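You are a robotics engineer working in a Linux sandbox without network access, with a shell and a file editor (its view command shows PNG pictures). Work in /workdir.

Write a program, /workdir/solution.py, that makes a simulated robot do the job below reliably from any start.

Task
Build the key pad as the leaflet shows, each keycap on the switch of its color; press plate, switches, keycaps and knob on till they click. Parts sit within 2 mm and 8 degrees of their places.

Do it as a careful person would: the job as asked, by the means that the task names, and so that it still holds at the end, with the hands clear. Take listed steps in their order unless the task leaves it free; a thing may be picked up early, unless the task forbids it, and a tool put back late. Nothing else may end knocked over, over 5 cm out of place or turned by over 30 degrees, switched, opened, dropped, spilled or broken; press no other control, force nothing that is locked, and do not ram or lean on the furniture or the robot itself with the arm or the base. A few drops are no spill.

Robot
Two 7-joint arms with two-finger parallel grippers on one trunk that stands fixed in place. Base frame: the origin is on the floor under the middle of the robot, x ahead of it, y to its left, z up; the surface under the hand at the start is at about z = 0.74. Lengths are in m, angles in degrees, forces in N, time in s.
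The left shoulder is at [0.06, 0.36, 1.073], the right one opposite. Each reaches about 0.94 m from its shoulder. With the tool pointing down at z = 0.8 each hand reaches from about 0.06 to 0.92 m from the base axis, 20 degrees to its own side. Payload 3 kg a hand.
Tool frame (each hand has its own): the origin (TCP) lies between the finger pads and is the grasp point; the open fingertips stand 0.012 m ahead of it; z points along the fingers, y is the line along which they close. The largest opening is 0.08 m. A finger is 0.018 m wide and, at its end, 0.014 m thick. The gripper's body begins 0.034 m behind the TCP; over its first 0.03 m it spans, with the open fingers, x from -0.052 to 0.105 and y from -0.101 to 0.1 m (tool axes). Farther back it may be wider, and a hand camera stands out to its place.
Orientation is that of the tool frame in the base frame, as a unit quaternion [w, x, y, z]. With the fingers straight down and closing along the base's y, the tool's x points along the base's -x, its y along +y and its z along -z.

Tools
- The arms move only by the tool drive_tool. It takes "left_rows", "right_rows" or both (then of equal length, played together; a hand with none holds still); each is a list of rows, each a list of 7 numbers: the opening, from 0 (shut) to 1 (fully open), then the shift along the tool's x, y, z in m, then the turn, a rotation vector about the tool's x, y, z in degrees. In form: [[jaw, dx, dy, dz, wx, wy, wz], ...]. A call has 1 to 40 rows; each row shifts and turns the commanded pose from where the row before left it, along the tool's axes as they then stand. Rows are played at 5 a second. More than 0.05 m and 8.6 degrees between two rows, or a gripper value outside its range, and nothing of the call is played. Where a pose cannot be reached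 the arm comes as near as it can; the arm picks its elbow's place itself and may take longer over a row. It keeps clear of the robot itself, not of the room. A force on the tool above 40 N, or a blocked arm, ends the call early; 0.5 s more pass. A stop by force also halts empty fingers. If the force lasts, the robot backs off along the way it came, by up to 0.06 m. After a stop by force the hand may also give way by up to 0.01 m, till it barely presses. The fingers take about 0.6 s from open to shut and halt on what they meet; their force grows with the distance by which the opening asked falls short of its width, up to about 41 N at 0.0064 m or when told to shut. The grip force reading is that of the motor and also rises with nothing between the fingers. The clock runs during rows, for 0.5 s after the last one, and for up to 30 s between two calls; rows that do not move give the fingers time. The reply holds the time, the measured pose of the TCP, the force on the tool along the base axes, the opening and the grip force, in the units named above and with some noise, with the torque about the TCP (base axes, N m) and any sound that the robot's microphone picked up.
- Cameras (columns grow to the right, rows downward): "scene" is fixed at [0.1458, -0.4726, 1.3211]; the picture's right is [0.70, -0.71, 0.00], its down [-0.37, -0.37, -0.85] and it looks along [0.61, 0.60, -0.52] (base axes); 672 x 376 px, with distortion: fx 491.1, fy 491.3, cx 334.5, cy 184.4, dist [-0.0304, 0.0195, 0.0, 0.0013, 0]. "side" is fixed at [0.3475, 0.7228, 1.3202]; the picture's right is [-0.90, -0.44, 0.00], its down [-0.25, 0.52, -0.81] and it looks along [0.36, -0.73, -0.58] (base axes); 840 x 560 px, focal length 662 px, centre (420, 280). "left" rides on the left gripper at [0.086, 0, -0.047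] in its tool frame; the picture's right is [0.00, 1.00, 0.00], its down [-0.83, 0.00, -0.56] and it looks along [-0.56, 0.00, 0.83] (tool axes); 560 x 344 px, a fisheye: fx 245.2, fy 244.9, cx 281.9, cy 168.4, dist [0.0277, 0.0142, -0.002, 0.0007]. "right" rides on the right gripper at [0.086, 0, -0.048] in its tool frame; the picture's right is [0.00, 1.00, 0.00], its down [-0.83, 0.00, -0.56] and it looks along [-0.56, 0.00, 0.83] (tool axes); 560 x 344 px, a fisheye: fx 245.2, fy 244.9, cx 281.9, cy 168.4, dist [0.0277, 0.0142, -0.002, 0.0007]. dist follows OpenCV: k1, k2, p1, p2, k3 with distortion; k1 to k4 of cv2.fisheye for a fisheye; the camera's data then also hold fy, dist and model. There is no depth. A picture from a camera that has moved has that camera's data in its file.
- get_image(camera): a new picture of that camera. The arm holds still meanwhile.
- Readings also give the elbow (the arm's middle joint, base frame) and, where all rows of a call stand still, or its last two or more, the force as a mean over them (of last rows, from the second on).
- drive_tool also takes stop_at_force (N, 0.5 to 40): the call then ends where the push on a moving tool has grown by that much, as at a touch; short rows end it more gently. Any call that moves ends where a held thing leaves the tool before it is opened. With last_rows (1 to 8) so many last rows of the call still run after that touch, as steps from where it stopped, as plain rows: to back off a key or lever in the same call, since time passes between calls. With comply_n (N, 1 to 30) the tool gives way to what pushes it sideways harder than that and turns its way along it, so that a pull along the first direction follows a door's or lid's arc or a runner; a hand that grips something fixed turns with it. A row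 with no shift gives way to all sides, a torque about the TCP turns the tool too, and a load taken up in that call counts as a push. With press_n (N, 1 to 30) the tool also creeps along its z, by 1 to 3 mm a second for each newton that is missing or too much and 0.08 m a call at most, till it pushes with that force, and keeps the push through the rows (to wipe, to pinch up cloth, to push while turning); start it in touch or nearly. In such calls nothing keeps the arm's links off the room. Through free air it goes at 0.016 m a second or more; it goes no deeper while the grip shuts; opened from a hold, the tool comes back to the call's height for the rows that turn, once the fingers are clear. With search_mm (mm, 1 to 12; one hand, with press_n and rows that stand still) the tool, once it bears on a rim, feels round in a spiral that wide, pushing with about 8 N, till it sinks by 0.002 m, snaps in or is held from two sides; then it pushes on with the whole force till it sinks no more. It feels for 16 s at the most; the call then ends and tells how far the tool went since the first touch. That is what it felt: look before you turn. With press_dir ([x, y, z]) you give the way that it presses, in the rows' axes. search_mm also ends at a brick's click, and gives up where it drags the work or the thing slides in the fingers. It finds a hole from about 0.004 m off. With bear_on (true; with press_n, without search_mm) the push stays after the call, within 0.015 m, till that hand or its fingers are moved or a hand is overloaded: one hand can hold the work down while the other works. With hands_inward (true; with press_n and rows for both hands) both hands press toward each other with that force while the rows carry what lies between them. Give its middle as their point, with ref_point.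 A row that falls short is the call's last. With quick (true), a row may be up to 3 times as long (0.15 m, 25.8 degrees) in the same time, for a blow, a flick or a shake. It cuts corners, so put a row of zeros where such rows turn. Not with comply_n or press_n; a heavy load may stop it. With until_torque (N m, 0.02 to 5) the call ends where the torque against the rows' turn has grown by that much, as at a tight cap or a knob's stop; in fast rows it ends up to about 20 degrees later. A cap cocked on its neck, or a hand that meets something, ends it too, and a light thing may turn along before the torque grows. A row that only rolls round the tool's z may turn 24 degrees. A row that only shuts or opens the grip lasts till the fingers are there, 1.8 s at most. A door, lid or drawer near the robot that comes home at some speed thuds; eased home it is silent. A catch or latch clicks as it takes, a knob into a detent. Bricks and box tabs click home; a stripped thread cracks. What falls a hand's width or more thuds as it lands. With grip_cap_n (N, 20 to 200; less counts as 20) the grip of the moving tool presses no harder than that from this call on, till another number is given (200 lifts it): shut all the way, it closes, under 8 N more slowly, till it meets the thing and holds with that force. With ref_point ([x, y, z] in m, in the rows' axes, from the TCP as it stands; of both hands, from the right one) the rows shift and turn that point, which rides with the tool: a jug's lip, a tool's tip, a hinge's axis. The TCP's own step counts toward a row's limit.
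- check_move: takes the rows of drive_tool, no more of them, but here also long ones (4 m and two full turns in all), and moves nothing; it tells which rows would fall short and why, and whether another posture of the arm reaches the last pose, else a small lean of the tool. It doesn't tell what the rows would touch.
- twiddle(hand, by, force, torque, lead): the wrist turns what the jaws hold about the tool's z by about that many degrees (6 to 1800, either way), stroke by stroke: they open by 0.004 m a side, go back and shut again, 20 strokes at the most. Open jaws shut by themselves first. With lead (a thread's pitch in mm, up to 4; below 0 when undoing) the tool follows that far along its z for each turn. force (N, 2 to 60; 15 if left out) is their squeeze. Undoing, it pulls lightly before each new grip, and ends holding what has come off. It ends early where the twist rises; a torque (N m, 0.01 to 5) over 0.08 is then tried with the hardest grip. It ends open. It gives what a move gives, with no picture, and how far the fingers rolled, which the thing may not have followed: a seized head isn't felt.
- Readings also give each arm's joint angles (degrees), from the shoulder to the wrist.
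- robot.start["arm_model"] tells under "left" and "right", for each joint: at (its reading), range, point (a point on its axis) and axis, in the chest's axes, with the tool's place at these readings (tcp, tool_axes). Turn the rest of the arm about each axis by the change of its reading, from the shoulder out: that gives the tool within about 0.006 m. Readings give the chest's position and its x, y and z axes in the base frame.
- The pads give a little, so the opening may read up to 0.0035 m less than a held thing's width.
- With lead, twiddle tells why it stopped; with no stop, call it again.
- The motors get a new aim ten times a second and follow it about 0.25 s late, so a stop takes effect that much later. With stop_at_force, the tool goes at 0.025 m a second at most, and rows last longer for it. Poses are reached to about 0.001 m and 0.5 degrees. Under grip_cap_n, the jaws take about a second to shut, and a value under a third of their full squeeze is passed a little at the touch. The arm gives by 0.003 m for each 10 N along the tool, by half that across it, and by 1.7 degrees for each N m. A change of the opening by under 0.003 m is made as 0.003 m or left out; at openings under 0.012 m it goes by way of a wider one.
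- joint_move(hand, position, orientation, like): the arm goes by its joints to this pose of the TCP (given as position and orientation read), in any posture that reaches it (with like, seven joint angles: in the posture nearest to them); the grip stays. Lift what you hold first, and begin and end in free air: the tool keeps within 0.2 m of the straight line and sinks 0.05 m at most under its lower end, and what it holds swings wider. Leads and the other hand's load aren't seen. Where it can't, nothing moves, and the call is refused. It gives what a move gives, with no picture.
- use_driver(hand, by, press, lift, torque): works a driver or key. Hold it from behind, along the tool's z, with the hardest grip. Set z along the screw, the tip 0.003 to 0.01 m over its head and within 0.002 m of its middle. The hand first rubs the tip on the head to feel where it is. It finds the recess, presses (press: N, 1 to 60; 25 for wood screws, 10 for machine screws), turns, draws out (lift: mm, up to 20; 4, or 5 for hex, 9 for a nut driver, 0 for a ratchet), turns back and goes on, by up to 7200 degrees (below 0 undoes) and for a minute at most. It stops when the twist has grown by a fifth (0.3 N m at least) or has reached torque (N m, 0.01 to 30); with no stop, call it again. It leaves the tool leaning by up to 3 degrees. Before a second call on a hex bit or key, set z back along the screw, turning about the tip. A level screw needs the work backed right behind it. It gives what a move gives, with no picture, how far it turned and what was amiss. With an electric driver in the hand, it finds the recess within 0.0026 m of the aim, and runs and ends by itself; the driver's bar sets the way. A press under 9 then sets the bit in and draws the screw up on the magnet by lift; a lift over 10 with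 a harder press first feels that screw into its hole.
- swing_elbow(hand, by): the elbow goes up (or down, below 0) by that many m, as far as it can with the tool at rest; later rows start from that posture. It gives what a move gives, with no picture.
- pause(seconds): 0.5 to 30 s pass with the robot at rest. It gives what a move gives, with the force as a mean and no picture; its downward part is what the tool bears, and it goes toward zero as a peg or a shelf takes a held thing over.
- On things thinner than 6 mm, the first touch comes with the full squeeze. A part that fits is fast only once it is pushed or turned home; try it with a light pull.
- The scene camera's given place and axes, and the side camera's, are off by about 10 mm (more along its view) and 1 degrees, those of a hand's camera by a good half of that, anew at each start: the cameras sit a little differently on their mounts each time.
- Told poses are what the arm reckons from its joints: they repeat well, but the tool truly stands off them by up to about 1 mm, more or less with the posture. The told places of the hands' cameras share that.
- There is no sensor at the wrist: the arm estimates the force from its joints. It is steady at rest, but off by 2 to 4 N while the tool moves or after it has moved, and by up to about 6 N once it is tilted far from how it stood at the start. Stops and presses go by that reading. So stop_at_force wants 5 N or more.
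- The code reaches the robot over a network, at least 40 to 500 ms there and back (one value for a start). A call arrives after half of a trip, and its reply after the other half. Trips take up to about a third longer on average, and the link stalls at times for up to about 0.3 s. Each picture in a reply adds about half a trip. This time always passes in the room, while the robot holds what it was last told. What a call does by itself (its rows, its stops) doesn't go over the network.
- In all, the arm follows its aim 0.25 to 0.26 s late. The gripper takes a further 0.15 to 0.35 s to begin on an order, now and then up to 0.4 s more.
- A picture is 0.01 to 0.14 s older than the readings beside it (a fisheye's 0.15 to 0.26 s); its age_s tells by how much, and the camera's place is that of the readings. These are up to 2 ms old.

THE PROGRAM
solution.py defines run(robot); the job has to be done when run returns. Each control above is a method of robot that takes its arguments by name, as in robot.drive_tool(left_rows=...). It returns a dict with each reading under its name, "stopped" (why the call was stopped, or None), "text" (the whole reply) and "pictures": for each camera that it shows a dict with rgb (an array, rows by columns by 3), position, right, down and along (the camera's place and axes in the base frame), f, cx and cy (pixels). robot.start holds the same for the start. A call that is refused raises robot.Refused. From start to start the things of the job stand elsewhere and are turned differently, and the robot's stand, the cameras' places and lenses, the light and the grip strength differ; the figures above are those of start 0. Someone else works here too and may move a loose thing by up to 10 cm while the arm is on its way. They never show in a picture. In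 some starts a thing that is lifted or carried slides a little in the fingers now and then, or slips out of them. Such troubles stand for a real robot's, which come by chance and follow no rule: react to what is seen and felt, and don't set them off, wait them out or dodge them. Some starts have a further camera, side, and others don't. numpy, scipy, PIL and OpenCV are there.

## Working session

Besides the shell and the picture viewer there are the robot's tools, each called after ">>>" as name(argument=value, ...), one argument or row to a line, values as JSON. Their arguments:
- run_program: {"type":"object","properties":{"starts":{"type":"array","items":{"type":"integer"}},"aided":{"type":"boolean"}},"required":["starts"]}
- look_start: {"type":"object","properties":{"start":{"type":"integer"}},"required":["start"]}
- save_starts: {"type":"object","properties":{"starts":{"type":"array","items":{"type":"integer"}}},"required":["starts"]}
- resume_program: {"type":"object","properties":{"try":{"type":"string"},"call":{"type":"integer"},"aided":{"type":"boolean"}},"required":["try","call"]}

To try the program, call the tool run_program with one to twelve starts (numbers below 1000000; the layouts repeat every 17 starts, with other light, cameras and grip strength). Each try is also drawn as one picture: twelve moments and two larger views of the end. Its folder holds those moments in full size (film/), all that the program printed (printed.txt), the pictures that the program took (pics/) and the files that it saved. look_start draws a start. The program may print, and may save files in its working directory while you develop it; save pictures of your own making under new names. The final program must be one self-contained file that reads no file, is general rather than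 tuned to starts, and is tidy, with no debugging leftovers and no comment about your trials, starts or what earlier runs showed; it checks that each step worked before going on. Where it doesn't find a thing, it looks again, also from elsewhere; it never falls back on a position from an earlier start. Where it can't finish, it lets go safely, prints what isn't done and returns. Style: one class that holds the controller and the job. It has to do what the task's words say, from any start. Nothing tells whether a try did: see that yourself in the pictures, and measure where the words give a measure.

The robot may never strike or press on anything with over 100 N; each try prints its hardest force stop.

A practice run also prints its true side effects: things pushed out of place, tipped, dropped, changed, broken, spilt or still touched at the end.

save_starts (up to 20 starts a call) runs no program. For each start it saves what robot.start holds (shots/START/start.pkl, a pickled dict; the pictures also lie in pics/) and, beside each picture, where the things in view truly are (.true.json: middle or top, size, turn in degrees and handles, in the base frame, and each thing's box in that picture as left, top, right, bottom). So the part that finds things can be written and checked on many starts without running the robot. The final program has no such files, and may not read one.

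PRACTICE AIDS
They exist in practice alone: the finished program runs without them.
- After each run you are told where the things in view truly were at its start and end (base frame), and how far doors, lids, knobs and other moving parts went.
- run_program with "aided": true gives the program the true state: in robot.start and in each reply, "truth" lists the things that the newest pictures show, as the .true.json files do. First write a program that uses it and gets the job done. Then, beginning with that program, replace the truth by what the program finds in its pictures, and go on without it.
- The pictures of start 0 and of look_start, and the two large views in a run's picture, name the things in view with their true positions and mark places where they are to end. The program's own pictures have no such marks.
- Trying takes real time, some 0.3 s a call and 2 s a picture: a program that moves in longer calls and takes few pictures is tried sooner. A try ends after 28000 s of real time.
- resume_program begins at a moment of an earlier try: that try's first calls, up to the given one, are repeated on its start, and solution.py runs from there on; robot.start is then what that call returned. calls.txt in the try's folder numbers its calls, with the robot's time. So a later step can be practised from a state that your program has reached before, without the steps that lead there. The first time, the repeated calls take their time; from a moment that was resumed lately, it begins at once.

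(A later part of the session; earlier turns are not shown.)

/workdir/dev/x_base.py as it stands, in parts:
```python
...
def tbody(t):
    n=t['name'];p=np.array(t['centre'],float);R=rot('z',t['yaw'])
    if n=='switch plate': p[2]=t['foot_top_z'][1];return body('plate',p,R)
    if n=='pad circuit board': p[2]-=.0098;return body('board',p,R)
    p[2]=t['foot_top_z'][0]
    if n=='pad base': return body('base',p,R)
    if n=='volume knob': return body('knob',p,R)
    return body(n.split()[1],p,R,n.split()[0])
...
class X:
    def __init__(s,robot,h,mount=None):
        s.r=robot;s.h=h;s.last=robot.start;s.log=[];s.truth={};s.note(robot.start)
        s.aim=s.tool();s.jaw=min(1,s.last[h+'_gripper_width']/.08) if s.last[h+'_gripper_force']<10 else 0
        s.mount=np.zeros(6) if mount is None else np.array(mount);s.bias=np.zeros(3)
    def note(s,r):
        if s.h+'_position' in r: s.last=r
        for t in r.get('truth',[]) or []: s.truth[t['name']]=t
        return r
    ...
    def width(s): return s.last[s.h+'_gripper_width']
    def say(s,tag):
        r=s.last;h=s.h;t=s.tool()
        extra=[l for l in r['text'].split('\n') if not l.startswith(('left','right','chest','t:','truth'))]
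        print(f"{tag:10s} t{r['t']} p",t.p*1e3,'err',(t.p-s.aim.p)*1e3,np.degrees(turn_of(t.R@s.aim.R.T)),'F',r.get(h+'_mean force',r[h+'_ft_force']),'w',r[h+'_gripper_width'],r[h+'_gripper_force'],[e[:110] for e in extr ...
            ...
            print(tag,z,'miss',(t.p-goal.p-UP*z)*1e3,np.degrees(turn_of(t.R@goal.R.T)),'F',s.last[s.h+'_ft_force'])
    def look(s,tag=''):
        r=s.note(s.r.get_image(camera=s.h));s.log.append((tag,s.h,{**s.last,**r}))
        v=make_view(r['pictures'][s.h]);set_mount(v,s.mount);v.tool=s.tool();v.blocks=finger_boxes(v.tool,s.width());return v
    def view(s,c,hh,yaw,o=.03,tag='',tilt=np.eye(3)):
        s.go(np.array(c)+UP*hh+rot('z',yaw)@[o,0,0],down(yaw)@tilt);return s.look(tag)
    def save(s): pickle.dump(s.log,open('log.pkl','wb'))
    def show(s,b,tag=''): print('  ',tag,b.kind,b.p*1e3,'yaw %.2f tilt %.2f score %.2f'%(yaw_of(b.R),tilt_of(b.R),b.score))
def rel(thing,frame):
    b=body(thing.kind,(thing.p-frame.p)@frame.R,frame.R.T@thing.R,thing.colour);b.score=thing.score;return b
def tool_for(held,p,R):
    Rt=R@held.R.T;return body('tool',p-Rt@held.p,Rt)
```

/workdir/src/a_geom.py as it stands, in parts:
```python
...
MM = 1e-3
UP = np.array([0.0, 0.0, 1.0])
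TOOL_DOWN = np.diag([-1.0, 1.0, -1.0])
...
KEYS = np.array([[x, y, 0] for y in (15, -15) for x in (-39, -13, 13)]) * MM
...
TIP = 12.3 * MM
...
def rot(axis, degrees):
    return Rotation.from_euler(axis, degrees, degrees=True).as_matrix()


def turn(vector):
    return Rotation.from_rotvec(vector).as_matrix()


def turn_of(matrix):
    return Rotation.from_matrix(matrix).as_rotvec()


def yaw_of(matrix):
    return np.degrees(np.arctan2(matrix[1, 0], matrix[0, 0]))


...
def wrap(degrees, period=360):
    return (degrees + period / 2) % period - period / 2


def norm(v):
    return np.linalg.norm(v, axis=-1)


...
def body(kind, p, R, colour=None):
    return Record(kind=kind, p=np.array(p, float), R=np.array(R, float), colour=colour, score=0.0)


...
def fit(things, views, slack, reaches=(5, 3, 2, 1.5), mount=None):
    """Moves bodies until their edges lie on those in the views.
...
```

View /workdir/v/a.png

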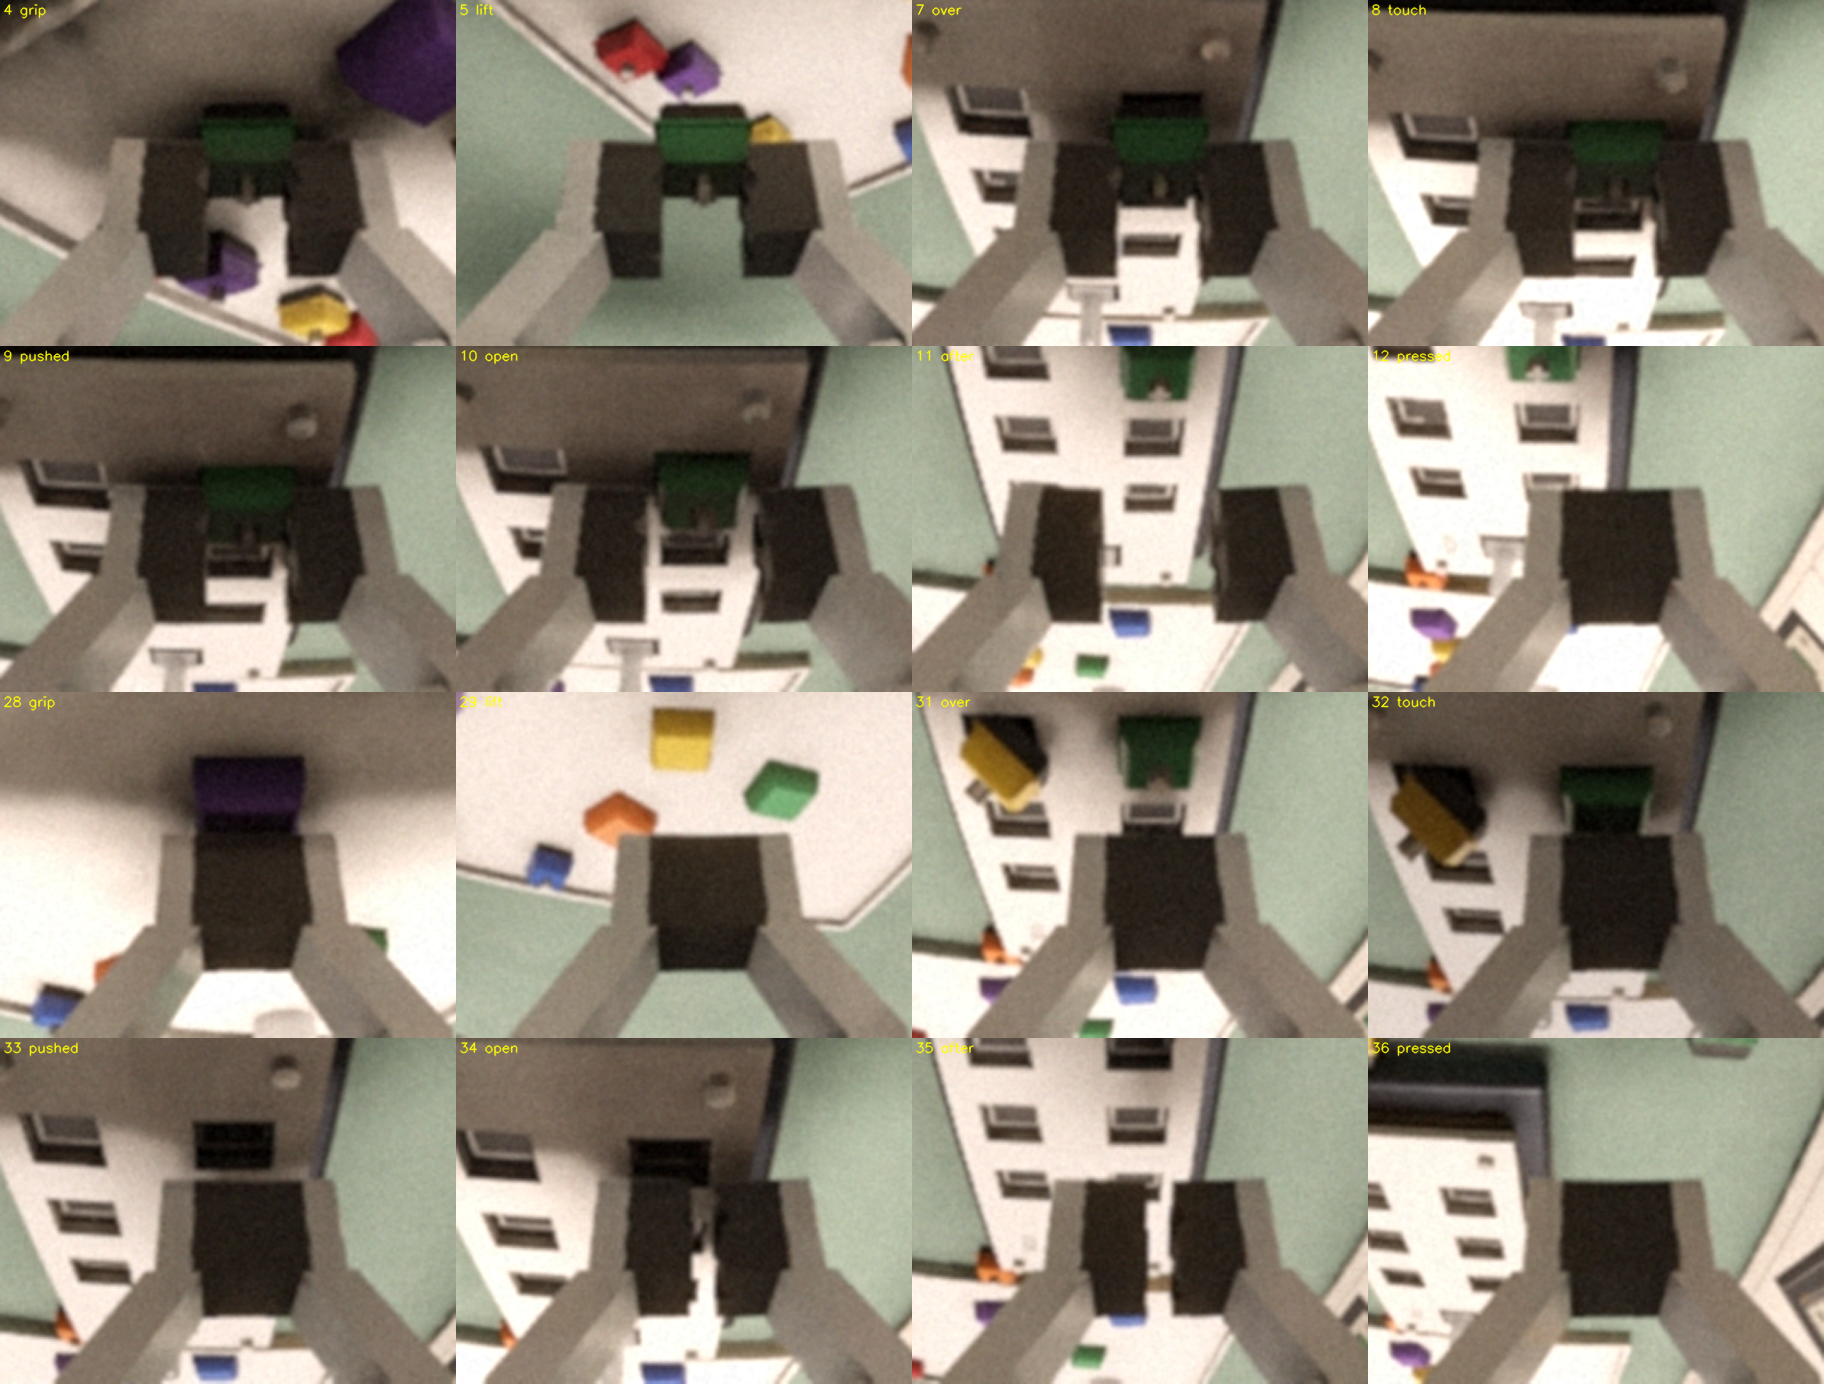

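```bash
cd /workdir && grep -n "heard" runs/009_start3/printed.txt | cut -c1-330; sed -n '60,116p' runs/009_start3/printed.txt | sed "s/\['stops so far[^']*'//" | cut -c1-170; python3 - <<'E'
import pickle
L=pickle.load(open('/workdir/runs/009_start3/log.pkl','rb'))
for i in (11,12,18,23,24,30,31,32,33):
    print(i,L[i][0],[(t['name'],t['centre'],t['yaw'],t['tilt'],t['foot_top_z']) for t in L[i][2]['truth'] if t['name'] in('green switch','yellow switch')])
E
```

```text
top 6.199999999999983
push       t247.2 p [747.9 148.8 783.5] err [15.14 -6.74  9.7 ] [-1.7  -2.79 -0.54] F [-4.64, 3.27, 14.98] w 0.0 31.9 ]
top 6.199999999999983
push       t248.6 p [747.9 148.8 783.4] err [15.14 -6.74 11.1 ] [-1.78 -2.71 -0.54] F [-5.53, 3.6, 16.78] w 0.0 32.1 ]
top 6.099999999999994
push       t249.9 p [748.  148.7 783.4] err [15.24 -6.84 12.6 ] [-1.78 -2.71 -0.54] F [-7.32, 4.2, 20.36] w 0.0 32.5 ]
top 6.099999999999994
{'name': 'green switch', 'centre': [0.731, 0.156, 0.768], 'size': [0.016, 0.016, 0.015], 'yaw': 3.0, 'tilt': 0, 'foot_top_z': [0.76, 0.775]}
    switch [ 615.21 -125.22  744.12] yaw -89.48 tilt 0.00 score 0.86
fine 0.012 miss [ 7.69 47.72 28.38] [-0.    0.32  0.29] F [0.7, -0.2, -0.6]
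fine 0.004 miss [ 1.49 -0.88  1.78] [-0.    0.32  0.29] F [-0.3, 0.8, 0.0]
fine 0 miss [ 0.79  0.32 -0.32] [-0.08 -0.24 -0.19] F [0.0, -1.2, -0.2]
grip       t269.6 p [ 616.1 -125.   762.8] err [23.66 40.51 26.67] [-1.45 -2.38 -0.14] F [0.13, -1.47, -0.05] w 0.0125 41.6 ]
lift       t271.2 p [ 614.8 -124.2  793.8] err [22.36 41.31 -2.33] [-1.45 -2.38 -0.06] F [-0.5, 0.0, -2.7] w 0.0125 41.0 ]
   held switch [-0.19  0.   18.67] yaw 179.81 tilt 179.74 score 0.86
   plate plate [718.58 115.55 765.04] yaw -86.73 tilt 0.08 score 0.77
fine 0.016 miss [  9.9    9.86 -11.56] [ 0.12 -1.86  0.74] F [-1.5, 0.1, 1.8]
fine 0.013000000000000001 miss [-0.6   2.06 -1.26] [0.07 0.09 0.17] F [0.2, -0.3, -1.7]
fine 0.011 miss [ 0.8  -0.74  0.64] [0.07 0.09 0.17] F [-0.4, 0.2, -0.8]
fine 0.009000000000000001 miss [-0.4   0.76 -0.26] [0.07 0.09 0.17] F [-0.5, -0.1, -0.5]
fine 0.007 miss [ 0.9  -0.34 -0.16] [-0.41  0.07 -0.32] F [-1.1, 1.2, -0.8]
touch      t287.5 p [702.4 153.6 783.5] err [34.38 52.29 16.96] [-1.49 -3.92  0.76] F [-0.6, 0.9, -0.9] w 0.0125 40.8 , 'stopped in row 4 (left hand): the force on the to
above seat [ 1.1  -0.24  4.84]
push       t289.1 p [702.5 153.6 783.5] err [34.48 52.29  1.5 ] [-1.41 -3.84  0.76] F [-0.79, 1.04, 1.5] w 0.0125 40.9 ]
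above seat [ 1.2  -0.24  4.84]
push       t290.4 p [702.6 153.6 783.4] err [34.58 52.29  2.9 ] [-1.41 -3.84  0.76] F [-2.72, 1.66, 5.81] w 0.0125 40.8 ]
above seat [ 1.3  -0.24  4.74]
push       t291.8 p [702.7 153.5 783.4] err [34.68 52.19  4.4 ] [-1.16 -4.08  0.83] F [-4.18, 2.13, 9.45] w 0.0125 41.0 ]
above seat [ 1.4  -0.34  4.74]
push       t293.1 p [702.9 153.3 783.2] err [34.88 51.99  5.7 ] [-1.25 -4.16  0.75] F [-5.17, 2.39, 11.31] w 0.0125 40.7 ]
above seat [ 1.6  -0.54  4.54]
push       t294.4 p [703.2 153.2 783.1] err [35.18 51.89  7.1 ] [-1.25 -4.16  0.75] F [-6.03, 2.76, 13.31] w 0.0125 41.0 ]
above seat [ 1.9  -0.64  4.44]
open       t297.7 p [703.3 153.  783.9] err [34.28 51.99 -0.24] [-1.41 -4.    0.76] F [-0.93, 0.5, -0.86] w 0.0176 0.0 ]
touch      t305.1 p [734.9 206.5 776.7] err [33.6  52.66  1.4 ] [-1.41 -4.    0.76] F [0.1, -1.1, -0.3] w 0.0 31.4 ]
top -0.6000000000000449
push       t306.4 p [735.2 206.4 774.6] err [33.9  52.56  0.8 ] [-1.41 -4.    0.76] F [0.18, -0.65, -0.59] w 0.0 31.4 ]
top -2.7000000000000357
push       t307.8 p [735.2 206.5 773.3] err [33.9  52.66  1.  ] [-1.41 -4.    0.76] F [0.7, -0.76, -0.56] w 0.0 31.8 ]
top -4.0000000000000036
push       t309.1 p [735.3 206.3 771.8] err [34.   52.46  1.  ] [-1.41 -4.    0.76] F [1.09, -0.48, -0.45] w 0.0 31.6 ]
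top -5.499999999999949
push       t310.4 p [735.5 206.5 770.5] err [34.2  52.66  1.2 ] [-1.41 -4.    0.76] F [1.08, -0.88, -0.41] w 0.0 31.8 ]
top -6.800000000000028
push       t311.7 p [735.5 206.4 769.2] err [34.2  52.56  1.4 ] [-1.41 -4.    0.76] F [0.78, -0.81, 0.02] w 0.0 31.9 ]
top -8.099999999999996
push       t313.0 p [735.7 206.3 767. ] err [34.4  52.46  0.7 ] [-1.41 -4.    0.76] F [0.2, -0.01, -0.66] w 0.0 31.9 ]
top -10.299999999999976
push       t314.3 p [735.6 206.2 766.1] err [34.3  52.36  1.3 ] [-1.41 -4.    0.76] F [0.05, -0.32, -0.56] w 0.0 31.7 ]
top -11.199999999999989
push       t315.6 p [735.6 206.4 764.8] err [34.3  52.56  1.5 ] [-1.41 -4.    0.76] F [-0.07, -0.45, -0.85] w 0.0 32.1 ]
top -12.499999999999956
push       t317.0 p [736.4 206.2 762.6] err [35.1  52.36  0.8 ] [-1.41 -4.    0.76] F [-1.44, 0.47, -0.42] w 0.0 31.7 ]
top -14.700000000000045
push       t318.3 p [736.4 206.6 761.4] err [35.1  52.76  1.1 ] [-1.41 -4.    0.76] F [-0.81, 0.12, -0.38] w 0.0 32.0 ]
top -15.900000000000025
{'name': 'yellow switch', 'centre': [0.701, 0.149, 0.771], 'size': [0.016, 0.016, 0.015], 'yaw': -95.0, 'tilt': 45, 'foot_top_z': [0.758, 0.784]}
11 after [('yellow switch', [0.615, -0.125, 0.752], -90.0, 0, [0.744, 0.759]), ('green switch', [0.733, 0.157, 0.768], 2.0, 0, [0.76, 0.775])]
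12 pressed [('yellow switch', [0.615, -0.125, 0.752], -90.0, 0, [0.744, 0.759]), ('green switch', [0.731, 0.156, 0.768], 3.0, 0, [0.76, 0.775])]
18 plate [('yellow switch', [0.742, 0.129, 0.8], -87.0, 3, [0.792, 0.808]), ('green switch', [0.731, 0.156, 0.768], 3.0, 0, [0.76, 0.775])]
23 after [('yellow switch', [0.701, 0.149, 0.771], -95.0, 45, [0.758, 0.784]), ('green switch', [0.731, 0.152, 0.768], 3.0, 0, [0.76, 0.775])]
24 pressed [('yellow switch', [0.701, 0.149, 0.771], -95.0, 45, [0.758, 0.784]), ('green switch', [0.731, 0.152, 0.768], 3.0, 0, [0.76, 0.775])]
30 plate [('yellow switch', [0.701, 0.149, 0.771], -95.0, 45, [0.758, 0.784]), ('green switch', [0.731, 0.152, 0.768], 3.0, 0, [0.76, 0.775])]
31 over [('yellow switch', [0.701, 0.149, 0.771], -95.0, 45, [0.758, 0.784]), ('green switch', [0.731, 0.152, 0.768], 3.0, 0, [0.76, 0.775])]
32 touch [('yellow switch', [0.701, 0.149, 0.771], -95.0, 45, [0.758, 0.784]), ('green switch', [0.731, 0.152, 0.767], 3.0, 0, [0.76, 0.775])]
33 pushed [('yellow switch', [0.704, 0.198, 0.747], -3.0, 103, [0.738, 0.756]), ('green switch', [0.79, 0.206, 0.747], -5.0, 103, [0.738, 0.756])]
```

```bash
cd /workdir
cat > dev/x7.py <<'E'
np.set_printoptions(suppress=True,linewidth=190,precision=1)
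def run(robot):
    h='left';st={'r':robot.start}
    def tool():
        r=st['r'];q=r[h+'_orientation'];return body('tool',r[h+'_position'],Rotation.from_quat([q[1],q[2],q[3],q[0]]).as_matrix())
    def drive(rows,**kw):
        st['r']=robot.drive_tool(left_rows=[[1.0,*map(float,r)] for r in rows],**kw);return tool()
    def go(p,R):
        t=tool();w=turn_of(t.R.T@R);n=int(np.ceil(max(norm(p-t.p)/.03,np.degrees(norm(w))/8)))
        return drive([[*((t.R@turn(w*i/n)).T@(p-t.p)/n),*(np.degrees(w)/n)] for i in range(n)]+[[0]*6])
    P=np.array([.70,.12,.86]);R=rot('z',-87)@TOOL_DOWN
    go(P,R);t0=go(P-UP*.02,R)
    def seq(tag,ds,n=1,still=1,**kw):
        t0=tool();c=np.zeros(3);out=[];rr=[]
        for d in ds:
            d=np.array(d)*MM;c+=d;t=drive([[*(R.T@d/n),0,0,0]]*n+[[0]*6]*still,**kw);out.append((t.p-t0.p-c)*1e3);rr.append(np.degrees(turn_of(t.R@t0.R.T)))
        print(tag);print(np.array(out).T);print(np.array(rr).T[2])
    seq('down 2',[(0,0,-2)]*10);seq('up 2',[(0,0,2)]*10)
    seq('down 1',[(0,0,-1)]*16);seq('up 4',[(0,0,4)]*4)
    seq('down .5',[(0,0,-.5)]*20);seq('up 10',[(0,0,10)])
    seq('down 3',[(0,0,-3)]*7);seq('up 7',[(0,0,7)]*3)
    seq('x .3',[(.3,0,0)]*14);seq('x -.3',[(-.3,0,0)]*14);seq('y .3',[(0,.3,0)]*14);seq('y -.3',[(0,-.3,0)]*14)
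    seq('zigzag 3',[(0,0,3),(0,0,-3)]*6)
    seq('zigzag 3 + x.2',[(0,0,3),(.2,0,-3)]*8)
    seq('zigzag 3 + y.2',[(0,0,3),(0,.2,-3)]*8)
    seq('still',[(0,0,0)]*5)
    seq('down 2 long still',[(0,0,-2)]*8,still=5)
    print(st['r']['text'])
E
cat src/a_geom.py dev/x7.py > solution.py
```

```text
(no output)
```

>>> run_program(
  starts=[3],
  aided=true,
)

```text
start 3: the program ran to its end; ended at 217 s after 186 calls; force stops 0; side effects: none; picture: runs/010_start3/film.png
truly, at the start (base frame, m): pad base middle [0.72, 0.118, 0.754], turned -87.0 degrees; pad circuit board middle [0.746, 0.308, 0.768], turned -92.0 degrees; switch plate middle [0.651, 0.312, 0.757], turned -92.0 degrees; red switch middle [0.607, -0.064, 0.752], turned 87.0 degrees; yellow switch middle [0.615, -0.125, 0.752], turned -90.0 degrees; blue switch middle [0.658, -0.161, 0.752], turned -8.0 degrees; green switch middle [0.646, -0.045, 0.752], turned -38.0 degrees; orange switch middle [0.684, 0.009, 0.748], turned 90.0 degrees; purple switch middle [0.615, -0.081, 0.752], turned -90.0 degrees; red keycap middle [0.608, -0.156, 0.749], turned -7.0 degrees; yellow keycap middle [0.685, -0.082, 0.749], turned 14.0 degrees; blue keycap middle [0.739, -0.026, 0.749], turned 11.0 degrees; green keycap middle [0.722, -0.096, 0.749], turned 85.0 degrees; orange keycap middle [0.677, -0.126, 0.749], turned -29.0 degrees; purple keycap middle [0.68, -0.045, 0.749], turned -165.0 degrees; volume knob middle [0.733, -0.162, 0.752], turned 115.0 degrees
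truly, at the end (base frame, m): pad base middle [0.72, 0.118, 0.754], turned -87.0 degrees; pad circuit board middle [0.746, 0.308, 0.768], turned -92.0 degrees; switch plate middle [0.651, 0.312, 0.757], turned -92.0 degrees; red switch middle [0.607, -0.064, 0.752], turned 87.0 degrees; yellow switch middle [0.615, -0.125, 0.752], turned -90.0 degrees; blue switch middle [0.658, -0.161, 0.752], turned -8.0 degrees; green switch middle [0.646, -0.045, 0.752], turned -38.0 degrees; orange switch middle [0.684, 0.009, 0.748], turned 90.0 degrees; purple switch middle [0.615, -0.081, 0.752], turned -90.0 degrees; red keycap middle [0.608, -0.156, 0.749], turned -7.0 degrees; yellow keycap middle [0.685, -0.082, 0.749], turned 14.0 degrees; blue keycap middle [0.739, -0.026, 0.749], turned 11.0 degrees; green keycap middle [0.722, -0.096, 0.749], turned 85.0 degrees; orange keycap middle [0.677, -0.126, 0.749], turned -29.0 degrees; purple keycap middle [0.68, -0.045, 0.749], turned -165.0 degrees; volume knob middle [0.733, -0.162, 0.752], turned 115.0 degrees
0.1  0.1]
 [-0.3  0.4  0.1 -0.2 -0.5  0.2 -0.2 -0.5  0.4  0.1 -0.2  0.4  0.1 -0.2]
 [-0.2  0.1  0.   0.1  0.1  0.4  0.4  0.4  0.1  0.1  0.1  0.2  0.2  0.2]]
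[0. 0. 0. 0. 0. 0. 0. 0. 0. 0. 0. 0. 0. 0.]
y -.3
[[ 0.   0.  -0.3 -0.2 -0.2 -0.2 -0.2 -0.2 -0.2 -0.2 -0.2 -0.2 -0.5 -0.5]
 [ 0.3  0.6 -0.3  0.1  0.4  0.7 -0.1  0.2  0.6 -0.2  0.2  0.5 -0.3  0. ]
 [ 0.   0.  -0.3 -0.2 -0.2 -0.2  0.   0.   0.  -0.3 -0.3 -0.3 -0.1 -0.1]]
[ 0.   0.   0.   0.   0.   0.   0.   0.   0.   0.   0.   0.  -0.1  0. ]
zigzag 3
[[ 0.1  0.1 -0.1  0.1  0.1  0.   0.2  0.3  0.3  0.2  0.1  0.1]
 [ 0.3  0.2  0.3  0.3  0.3  0.1 -0.1  0.   0.1  0.1  0.1 -0.1]
 [ 0.6  0.4  0.3 -0.2 -0.2  0.4  0.2 -0.2  0.5 -0.2  0.   0.2]]
[0. 0. 0. 0. 0. 0. 0. 0. 0. 0. 0. 0.]
zigzag 3 + x.2
[[-0.1  0.9  0.9  0.6  0.4  0.5  0.1  0.2  0.   0.8  0.7  0.7  0.4  0.3  0.1 -0.2]
 [ 0.3  0.   0.2  0.   0.3  0.   0.1  0.3  0.3  0.2  0.1  0.2  0.3  0.1  0.2  0.1]
 [ 0.1 -0.2 -0.2  0.   0.1 -0.2  0.   0.   0.4 -0.2  0.  -0.2 -0.3 -0.2 -0.5 -0.3]]
[0. 0. 0. 0. 0. 0. 0. 0. 0. 0. 0. 0. 0. 0. 0. 0.]
zigzag 3 + y.2
[[ 0.5  0.2  0.1  0.4  0.  -0.1  0.   0.   0.   0.1 -0.1  0.8  0.8  1.   0.7  1. ]
 [ 0.1 -0.2 -0.1  0.4  0.8  0.4  0.5 -0.   0.1 -0.1 -0.1 -0.2 -0.2  0.7  0.6  0.6]
 [ 0.1 -0.1  0.   0.3  0.3  0.3  0.5  0.3  0.4  0.5  0.  -0.2  0.4 -0.3  0.8 -0.2]]
[0. 0. 0. 0. 0. 0. 0. 0. 0. 0. 0. 0. 0. 0. 0. 0.]
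still
[[0.  0.  0.  0.  0. ]
 [0.  0.  0.  0.  0. ]
 [0.2 0.1 0.1 0.1 0.1]]
[0. 0. 0. 0. 0.]
down 2 long still
[[-0.2 -0.2 -0.4 -0.1 -0.3 -0.1 -0.1 -0.2]
 [ 0.  -0.2  0.  -0.3 -0.2 -0.1 -0.3 -0.1]
 [ 0.2  0.4  0.1  0.5  0.9  1.   0.4  0.4]]
[0. 0. 0. 0. 0. 0. 0. 0.]
t: 216.5
left_position: [0.7019, 0.1222, 0.8245]
left_orientation: [0.001, 0.688, 0.726, 0.002]
left_ft_force: [-0.1, -1.0, -0.1]
left_mean force: [-0.21, -0.83, 0.03]
left_ft_torque: [0.19, 0.02, -0.01]
left_gripper_width: 0.0801
left_gripper_force: 0.0
left_joint angles: [8.4, 42.9, 13.8, 94.4, -13.7, 44.2, -58.5]
left_elbow: [0.328, 0.3011, 1.2498]
right_position: [0.576, -0.239, 1.0437]
right_orientation: [0.0, -0.001, 1.0, 0.0]
right_ft_force: [0.9, -0.8, -2.3]
right_mean force: [0.98, -0.74, -2.32]
right_ft_torque: [0.15, 0.15, -0.12]
right_gripper_width: 0.0801
right_gripper_force: 0.1
right_joint angles: [6.7, -1.3, 6.5, 124.4, 0.2, 56.9, 13.0]
right_elbow: [0.1331, -0.3422, 1.3908]
left joints allow a turn about the tool's z of: [170.0, -210.0]
chest position: [0.0001, -0.0, 1.0729]
chest axes: [[1.0, 0.0, 0.0], [0.0, 1.0, 0.0], [0.0, 0.0, 1.0]]
```

```bash
cd /workdir && ls runs; head -85 runs/010_start3/printed.txt
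```

```text
002_start1
003_start3
004_start3
005_start3
006_start3
007_start3
008_start3
009_start3
010_start3
down 2
[[ 0.1  0.   0.1  0.2 -0.1  0.  -0.1  0.  -0.1  0.1]
 [ 0.2  0.1  0.2  0.4  0.2  0.2  0.2  0.3  0.3  0.2]
 [-0.5 -0.8 -0.5 -0.4 -0.5 -0.4 -0.6 -0.3 -0.4 -0.4]]
[ 0.   0.   0.   0.   0.   0.   0.  -0.1  0.  -0.1]
up 2
[[-0.3  0.  -0.2 -0.1 -0.1 -0.1  0.  -0.1 -0.2 -0.2]
 [ 0.2  0.2  0.3  0.2  0.2  0.2  0.1  0.3  0.2  0.1]
 [ 0.2  0.   0.2 -0.1 -0.1 -0.1 -0.2  0.   0.  -0.1]]
[0.1 0.1 0.1 0.1 0.1 0.1 0.1 0.1 0.1 0.1]
down 1
[[ 0.   0.2 -0.1 -0.1  0.  -0.1 -0.2  0.1  0.1  0.1  0.   0.1 -0.1 -0.1  0.1 -0.1]
 [ 0.3  0.2  0.2  0.2  0.3  0.3  0.4  0.4  0.5  0.5  0.3  0.3  0.2  0.3  0.4  0.3]
 [-0.4 -0.2 -0.4 -0.3 -0.4 -0.4 -0.4 -0.3 -0.3  0.7  0.3  0.4  0.2  0.3  0.3  0.2]]
[0. 0. 0. 0. 0. 0. 0. 0. 0. 0. 0. 0. 0. 0. 0. 0.]
up 4
[[ 0.1  0.2 -0.1  0.5]
 [ 0.1  0.   0.1 -0.2]
 [-0.3  0.1  0.1  0.4]]
[0. 0. 0. 0.]
down .5
[[ 0.   0.   0.2  0.3 -0.1  0.   0.1  0.2  0.3  0.3  0.2  0.2  0.2  0.2  0.   0.   0.2  0.2  0.2  0.2]
 [ 0.   0.  -0.1 -0.1  0.2  0.2  0.   0.   0.2  0.2  0.2  0.2  0.1  0.1  0.2  0.2  0.1  0.1  0.2  0.2]
 [-0.6 -0.  -0.7 -0.1 -0.8 -0.1 -0.9 -0.3 -0.8 -0.2 -0.7 -0.1 -0.7 -0.1 -0.6 -0.  -0.9 -0.3 -0.6 -0.1]]
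[0. 0. 0. 0. 0. 0. 0. 0. 0. 0. 0. 0. 0. 0. 0. 0. 0. 0. 0. 0.]
up 10
[[-0.5]
 [ 0.1]
 [ 0. ]]
[0.]
down 3
[[ 0.2  0.2  0.3  0.1  0.2  0.   0.5]
 [-0.1 -0.2 -0.1 -0.2 -0.2  0.  -0.3]
 [-0.2 -0.1 -0.6 -0.4 -0.5 -0.5 -0.9]]
[ 0.   0.   0.   0.  -0.1 -0.1 -0.1]
up 7
[[-0.3 -0.4 -0.6]
 [ 0.3  0.1 -0.2]
 [ 0.3  0.4  0.3]]
[0.1 0.1 0.1]
x .3
[[ 0.4  0.1  0.5  0.2  0.7  0.4  0.1 -0.2  0.5  0.3 -0.   0.7  0.5  0.1]
 [ 0.   0.  -0.2 -0.2  0.2  0.1  0.2  0.2 -0.1 -0.1 -0.1 -0.1 -0.1 -0.1]
 [ 0.   0.1  0.   0.   0.2  0.3  0.3  0.3  0.   0.1  0.1  0.   0.1  0.1]]
[0. 0. 0. 0. 0. 0. 0. 0. 0. 0. 0. 0. 0. 0.]
x -.3
[[ 0.3  0.6  0.9  0.1  0.3  0.6  0.   0.3  0.5 -0.1  0.2  0.5  0.8  0.3]
 [-0.1 -0.1  0.   0.2  0.2  0.2  0.3  0.3  0.3  0.1  0.1  0.1  0.1  0.3]
 [ 0.   0.   0.   0.1  0.1  0.1  0.1  0.   0.1  0.1 -0.1  0.  -0.1 -0.1]]
[0. 0. 0. 0. 0. 0. 0. 0. 0. 0. 0. 0. 0. 0.]
y .3
[[-0.1 -0.3 -0.3 -0.3 -0.3  0.2  0.2  0.2 -0.1 -0.1 -0.1  0.1  0.1  0.1]
 [-0.3  0.4  0.1 -0.2 -0.5  0.2 -0.2 -0.5  0.4  0.1 -0.2  0.4  0.1 -0.2]
 [-0.2  0.1  0.   0.1  0.1  0.4  0.4  0.4  0.1  0.1  0.1  0.2  0.2  0.2]]
[0. 0. 0. 0. 0. 0. 0. 0. 0. 0. 0. 0. 0. 0.]
y -.3
[[ 0.   0.  -0.3 -0.2 -0.2 -0.2 -0.2 -0.2 -0.2 -0.2 -0.2 -0.2 -0.5 -0.5]
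 [ 0.3  0.6 -0.3  0.1  0.4  0.7 -0.1  0.2  0.6 -0.2  0.2  0.5 -0.3  0. ]
 [ 0.   0.  -0.3 -0.2 -0.2 -0.2  0.   0.   0.  -0.3 -0.3 -0.3 -0.1 -0.1]]
[ 0.   0.   0.   0.   0.   0.   0.   0.   0.   0.   0.   0.  -0.1  0. ]
zigzag 3
[[ 0.1  0.1 -0.1  0.1  0.1  0.   0.2  0.3  0.3  0.2  0.1  0.1]
 [ 0.3  0.2  0.3  0.3  0.3  0.1 -0.1  0.   0.1  0.1  0.1 -0.1]
 [ 0.6  0.4  0.3 -0.2 -0.2  0.4  0.2 -0.2  0.5 -0.2  0.   0.2]]
[0. 0. 0. 0. 0. 0. 0. 0. 0. 0. 0. 0.]
zigzag 3 + x.2
[[-0.1  0.9  0.9  0.6  0.4  0.5  0.1  0.2  0.   0.8  0.7  0.7  0.4  0.3  0.1 -0.2]
 [ 0.3  0.   0.2  0.   0.3  0.   0.1  0.3  0.3  0.2  0.1  0.2  0.3  0.1  0.2  0.1]
 [ 0.1 -0.2 -0.2  0.   0.1 -0.2  0.   0.   0.4 -0.2  0.  -0.2 -0.3 -0.2 -0.5 -0.3]]
[0. 0. 0. 0. 0. 0. 0. 0. 0. 0. 0. 0. 0. 0. 0. 0.]
zigzag 3 + y.2
[[ 0.5  0.2  0.1  0.4  0.  -0.1  0.   0.   0.   0.1 -0.1  0.8  0.8  1.   0.7  1. ]
 [ 0.1 -0.2 -0.1  0.4  0.8  0.4  0.5 -0.   0.1 -0.1 -0.1 -0.2 -0.2  0.7  0.6  0.6]
 [ 0.1 -0.1  0.   0.3  0.3  0.3  0.5  0.3  0.4  0.5  0.  -0.2  0.4 -0.3  0.8 -0.2]]
[0. 0. 0. 0. 0. 0. 0. 0. 0. 0. 0. 0. 0. 0. 0. 0.]
still
[[0.  0.  0.  0.  0. ]
 [0.  0.  0.  0.  0. ]
 [0.2 0.1 0.1 0.1 0.1]]
[0. 0. 0. 0. 0.]
down 2 long still
[[-0.2 -0.2 -0.4 -0.1 -0.3 -0.1 -0.1 -0.2]
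 [ 0.  -0.2  0.  -0.3 -0.2 -0.1 -0.3 -0.1]
 [ 0.2  0.4  0.1  0.5  0.9  1.   0.4  0.4]]
[0. 0. 0. 0. 0. 0. 0. 0.]
```

```bash
cd /workdir
python3 - <<'E'
s=open('/workdir/dev/x_base.py').read()
a=s.index("    def say(");b=s.index("    def look(")
new='''    def say(s,tag,ref=None):
        r=s.last;h=s.h;t=s.tool()
        extra=[l for l in r['text'].split('\\n') if not l.startswith(('left','right','chest','t:','truth','stops so'))]
        print(f"{tag:8s}",(t.p-(0 if ref is None else ref.p))*1e3,'F',r.get(h+'_mean force',r[h+'_ft_force']),'w',r[h+'_gripper_width'],r[h+'_gripper_force'],[e[:70] for e in extra] or '')
    def drive(s,rows,**kw):
        for i in range(0,len(rows),40):
            r=s.note(s.r.drive_tool(**{s.h+'_rows':[[s.jaw,*map(float,q)] for q in rows[i:i+40]]},**kw))
            if r['stopped']: break
        if r['stopped'] and 'limit' in r['stopped']: s.say('OVER');raise SystemError(r['stopped'])
        return r
    def go(s,p=None,R=None,jaw=None,step=.03,still=1,tag=None,**kw):
        t=s.tool();p0,R0=t.p,t.R
        d=np.zeros(3) if p is None else np.round(np.array(p,float)-p0,3)
        if jaw is not None: s.jaw=jaw
        w=np.zeros(3) if R is None else turn_of(R0.T@R);n=max(1,int(np.ceil(max(norm(d)/step,np.degrees(norm(w))/8))))
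        r=s.drive([[*((R0@turn(w*i/n)).T@d/n),*(np.degrees(w)/n)] for i in range(n)]+[[0]*6]*still,**kw)
        if tag: s.say(tag)
        return r
    def by(s,d,**kw): return s.go(s.tool().p+np.array(d)*MM,**kw)
    def force(s): return np.array(s.last.get(s.h+'_mean force',s.last[s.h+'_ft_force']))
    def fine(s,goal,heights):
        for z in heights:
            t=s.tool();s.go(goal.p+UP*z*MM,goal.R if norm(turn_of(t.R.T@goal.R))>.007 else None,step=.005)
        print('  miss',(s.tool().p-goal.p-UP*z*MM)*1e3,np.degrees(turn_of(s.tool().R@goal.R.T)))
    def push(s,ref,limit=34,gain=.25,dz=2):
        s.go(still=2);f0=s.force();tot=np.zeros(3);heard=False
        for k in range(24):
            f=s.force()-f0;d=np.r_[np.round(f[:2]*gain),-dz];tot+=d
            r=s.by(d,still=2);s.say('push',ref)
            if 'heard' in r['text']: heard=True;break
            if norm(s.force())>limit: break
        print('  total',tot);s.by(-tot,step=.004);s.say('eased',ref);return heard
'''
s=s[:a]+new+s[b:]
s=s.replace("s.aim=s.tool();s.jaw","s.jaw").replace(";s.bias=np.zeros(3)","")
open('/workdir/dev/x_base.py','w').write(s)
E
cat > dev/x8.py <<'E'
def run(robot):
    x=X(robot,'left',[-4.899e-3,-1.869e-3,5.58e-3,*np.radians([-0.304,0.303,-0.637])])
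    try: go(x)
    finally: x.save()
def plate(x,tag=''):
    b=tbody(x.truth['switch plate']);V=[x.view(b.p,.07,-87,.03,tag)]
    fit([b],V,(3,3,1,.1,.1,3));x.show(b,tag);return b
def over(x,name,yaw):
    b=tbody(x.truth[name]);x.go(x.tool().p*[1,1,0]+UP*.85,jaw=.5);x.view(b.p,.07,yaw,.02,name)
    b=tbody(x.truth[name]);yaw=yaw+wrap(yaw_of(b.R)-yaw,90)
    V=[x.view(b.p,.05,yaw,.04,name),x.view(b.p,.04,yaw,.0,name)]
    fit([b],V,(3,3,.01,.1,.1,5));x.show(b)
    b.R=rot('z',yaw+wrap(yaw_of(b.R)-yaw,90));return b
def pick(x,name,ztip,yaw,jaw=0,**kw):
    for _ in range(3):
        b=over(x,name,yaw);g=body('tool',b.p+UP*(TIP+ztip*MM),b.R@TOOL_DOWN)
        x.go(jaw=.32,still=2);x.fine(g,(12,4,0));x.go(jaw=jaw,still=5,**kw);x.say('grip',g);v=x.look('grip');held=rel(b,v.tool);held.p[1]=0
        if not x.by((0,0,60),step=.015,tag='lift')['stopped'] and x.width()>.008: break
    else: raise SystemError
    v=x.look('lift');x.show(held,'held');print(x.truth[name],v.tool.p);return held
def go(x):
    x.look()
    for name,slot in (('green switch',0),('yellow switch',3)):
        held=pick(x,name,6.3,-90);p=plate(x)
        goal=tool_for(held,p.p*[1,1,0]+p.R@KEYS[slot]+UP*.760,rot('z',yaw_of(p.R)))
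        x.go(goal.p+UP*.03,goal.R);x.fine(goal,(14,10,7))
        if slot==0:
            for d in ((0,0),(1,0),(-1,0),(0,1),(0,-1),(2,0),(-2,0),(0,2),(0,-2),(1,1),(-1,-1)):
                x.by((*d,0));x.say(f'{d}',goal);x.by((0,0,-5),step=.002,still=2);x.say('   down',goal);x.by((0,0,5));x.by((-d[0],-d[1],0))
            x.by((0,0,30));p=plate(x);goal=tool_for(held,p.p*[1,1,0]+p.R@KEYS[slot]+UP*.760,rot('z',yaw_of(p.R)))
            x.go(goal.p+UP*.03,goal.R);x.fine(goal,(14,10,7))
        x.by((0,0,-6),step=.002,still=2);x.say('down',goal);x.look('in')
        if x.tool().p[2]-goal.p[2]>.003: return
        x.push(goal);x.look('pushed');x.go(jaw=(x.width()+.005)/.08,still=3);x.say('open',goal);x.by((0,0,30),step=.01);x.look('after');print(x.truth[name])
    plate(x,'end')
E
cat src/a_geom.py dev/x_base.py dev/x8.py > solution.py
```

```text
(no output)
```

>>> resume_program(
  try="008_start3",
  call=120,
  aided=true,
)

```text
start 3: the program crashed; ended at 304 s after 134 calls; force stops 0; side effects: none; picture: runs/011_start3/film.png
truly, at the start (base frame, m): pad base middle [0.72, 0.118, 0.754], turned -87.0 degrees; pad circuit board middle [0.746, 0.308, 0.768], turned -92.0 degrees; switch plate middle [0.651, 0.312, 0.757], turned -92.0 degrees; red switch middle [0.607, -0.064, 0.752], turned 87.0 degrees; yellow switch middle [0.615, -0.125, 0.752], turned -90.0 degrees; blue switch middle [0.658, -0.161, 0.752], turned -8.0 degrees; green switch middle [0.646, -0.045, 0.752], turned -38.0 degrees; orange switch middle [0.684, 0.009, 0.748], turned 90.0 degrees; purple switch middle [0.615, -0.081, 0.752], turned -90.0 degrees; red keycap middle [0.608, -0.156, 0.749], turned -7.0 degrees; yellow keycap middle [0.685, -0.082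, 0.749], turned 14.0 degrees; blue keycap middle [0.739, -0.026, 0.749], turned 11.0 degrees; green keycap middle [0.722, -0.096, 0.749], turned 85.0 degrees; orange keycap middle [0.677, -0.126, 0.749], turned -29.0 degrees; purple keycap middle [0.68, -0.045, 0.749], turned -165.0 degrees; volume knob middle [0.733, -0.162, 0.752], turned 115.0 degrees
truly, at the end (base frame, m): pad base middle [0.719, 0.118, 0.754], turned -86.0 degrees; pad circuit board middle [0.719, 0.118, 0.77], turned -86.0 degrees; switch plate middle [0.719, 0.118, 0.763], turned -86.0 degrees; red switch middle [0.607, -0.064, 0.752], turned 87.0 degrees; yellow switch middle [0.615, -0.125, 0.752], turned -90.0 degrees; blue switch middle [0.658, -0.161, 0.752], turned -8.0 degrees; green switch middle [0.731, 0.158, 0.768], turned 4.0 degrees; orange switch middle [0.684, 0.009, 0.748], turned 90.0 degrees; purple switch middle [0.615, -0.081, 0.752], turned -90.0 degrees; red keycap middle [0.608, -0.156, 0.749], turned -7.0 degrees; yellow keycap middle [0.685, -0.082, 0.749], turned 14.0 degrees; blue keycap middle [0.739, -0.026, 0.749], turned 11.0 degrees; green keycap middle [0.722, -0.096, 0.749], turned 85.0 degrees; orange keycap middle [0.677, -0.126, 0.749], turned -29.0 degrees; purple keycap middle [0.68, -0.045, 0.749], turned -165.0 degrees; volume knob middle [0.733, -0.162, 0.752], turned 115.0 degrees
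  [-0.56 -1.85  4.58] F [-2.59, -0.39, 5.07] w 0.0125 40.8 
    plate [719.21 117.25 765.36] yaw -86.05 tilt 0.13 score 0.98
  miss [0.21 0.07 0.29] [-0.3   0.02  0.03]
down     [ 0.31 -0.53  1.09] F [-0.07, -1.0, -0.6] w 0.0125 41.3 
push     [ 0.11 -0.43 -0.01] F [-0.31, -0.65, 1.42] w 0.0125 41.2 
push     [ 0.11 -0.43 -0.01] F [-1.52, 0.07, 5.65] w 0.0125 40.8 
push     [ 0.11 -0.43 -0.11] F [-3.42, 0.66, 9.42] w 0.0125 40.5 
push     [ 0.11 -0.43 -0.11] F [-2.08, 0.72, 12.28] w 0.0125 41.0 
push     [ 0.21 -0.43 -0.11] F [-4.03, 1.42, 15.95] w 0.0125 41.0 
push     [ 0.21 -0.43 -0.11] F [-2.55, -0.17, 18.63] w 0.0125 41.6 
push     [ 0.21 -0.43 -0.11] F [-1.3, -0.12, 21.58] w 0.0125 41.4 
push     [ 0.21 -0.43 -0.11] F [-3.3, 0.55, 25.39] w 0.0125 40.5 
push     [ 0.21 -0.43 -0.21] F [-2.09, 0.6, 28.21] w 0.0125 40.9 
push     [ 0.21 -0.43 -0.21] F [-4.03, 1.3, 31.86] w 0.0125 40.9 
push     [ 0.21 -0.43 -0.21] F [-2.9, -0.12, 34.48] w 0.0125 40.9 
  total [ -5.   2. -22.]
eased    [ 0.11 -0.43 -0.01] F [1.7, -3.0, -1.6] w 0.0125 41.1 
open     [ 0.71 -0.23  0.59] F [0.03, -1.07, -1.22] w 0.0176 0.1 
{'name': 'green switch', 'centre': [0.731, 0.158, 0.768], 'size': [0.016, 0.016, 0.015], 'yaw': 4.0, 'tilt': 0, 'foot_top_z': [0.76, 0.775]}
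    switch [ 615.48 -125.74  744.  ] yaw -88.85 tilt 0.00 score 0.71
  miss [ 9.62  6.14 53.  ] [ 0.    0.   -0.83]
grip     [ 9.52  6.14 51.9 ] F [-0.53, 0.18, -0.07] w 0.0 31.2 
lift     [ 625.1 -119.5  814.5] F [-0.3, 0.3, 0.2] w 0.0 32.0 
    switch [ 615.46 -125.68  744.  ] yaw -89.30 tilt 0.00 score 0.59
  miss [ 9.54  6.08 51.9 ] [ 0.    0.   -0.38]
grip     [ 9.54  6.08 51.9 ] F [-0.61, 0.25, -0.03] w 0.0 31.5 
lift     [ 625.1 -119.5  814.5] F [-0.6, 0.2, -0.1] w 0.0 31.9 
    switch [ 615.52 -125.55  744.  ] yaw -89.81 tilt 0.00 score 0.55
  miss [ 9.48  5.95 51.9 ] [0.   0.   0.14]
grip     [ 9.48  5.95 51.9 ] F [-0.57, 0.27, -0.05] w 0.0 32.7 
lift     [ 625.1 -119.5  814.5] F [-0.6, 0.3, -0.2] w 0.0 32.0 
Traceback (most recent call last):
  File "solution.py", line 413, in run
    try: go(x)
         ~~^^^
  File "solution.py", line 434, in go
    held=pick(x,name,6.3,-90);p=plate(x)
  File "solution.py", line 429, in pick
    else: raise SystemError
          ^^^^^^^^^^^^^^^^^
SystemError
```

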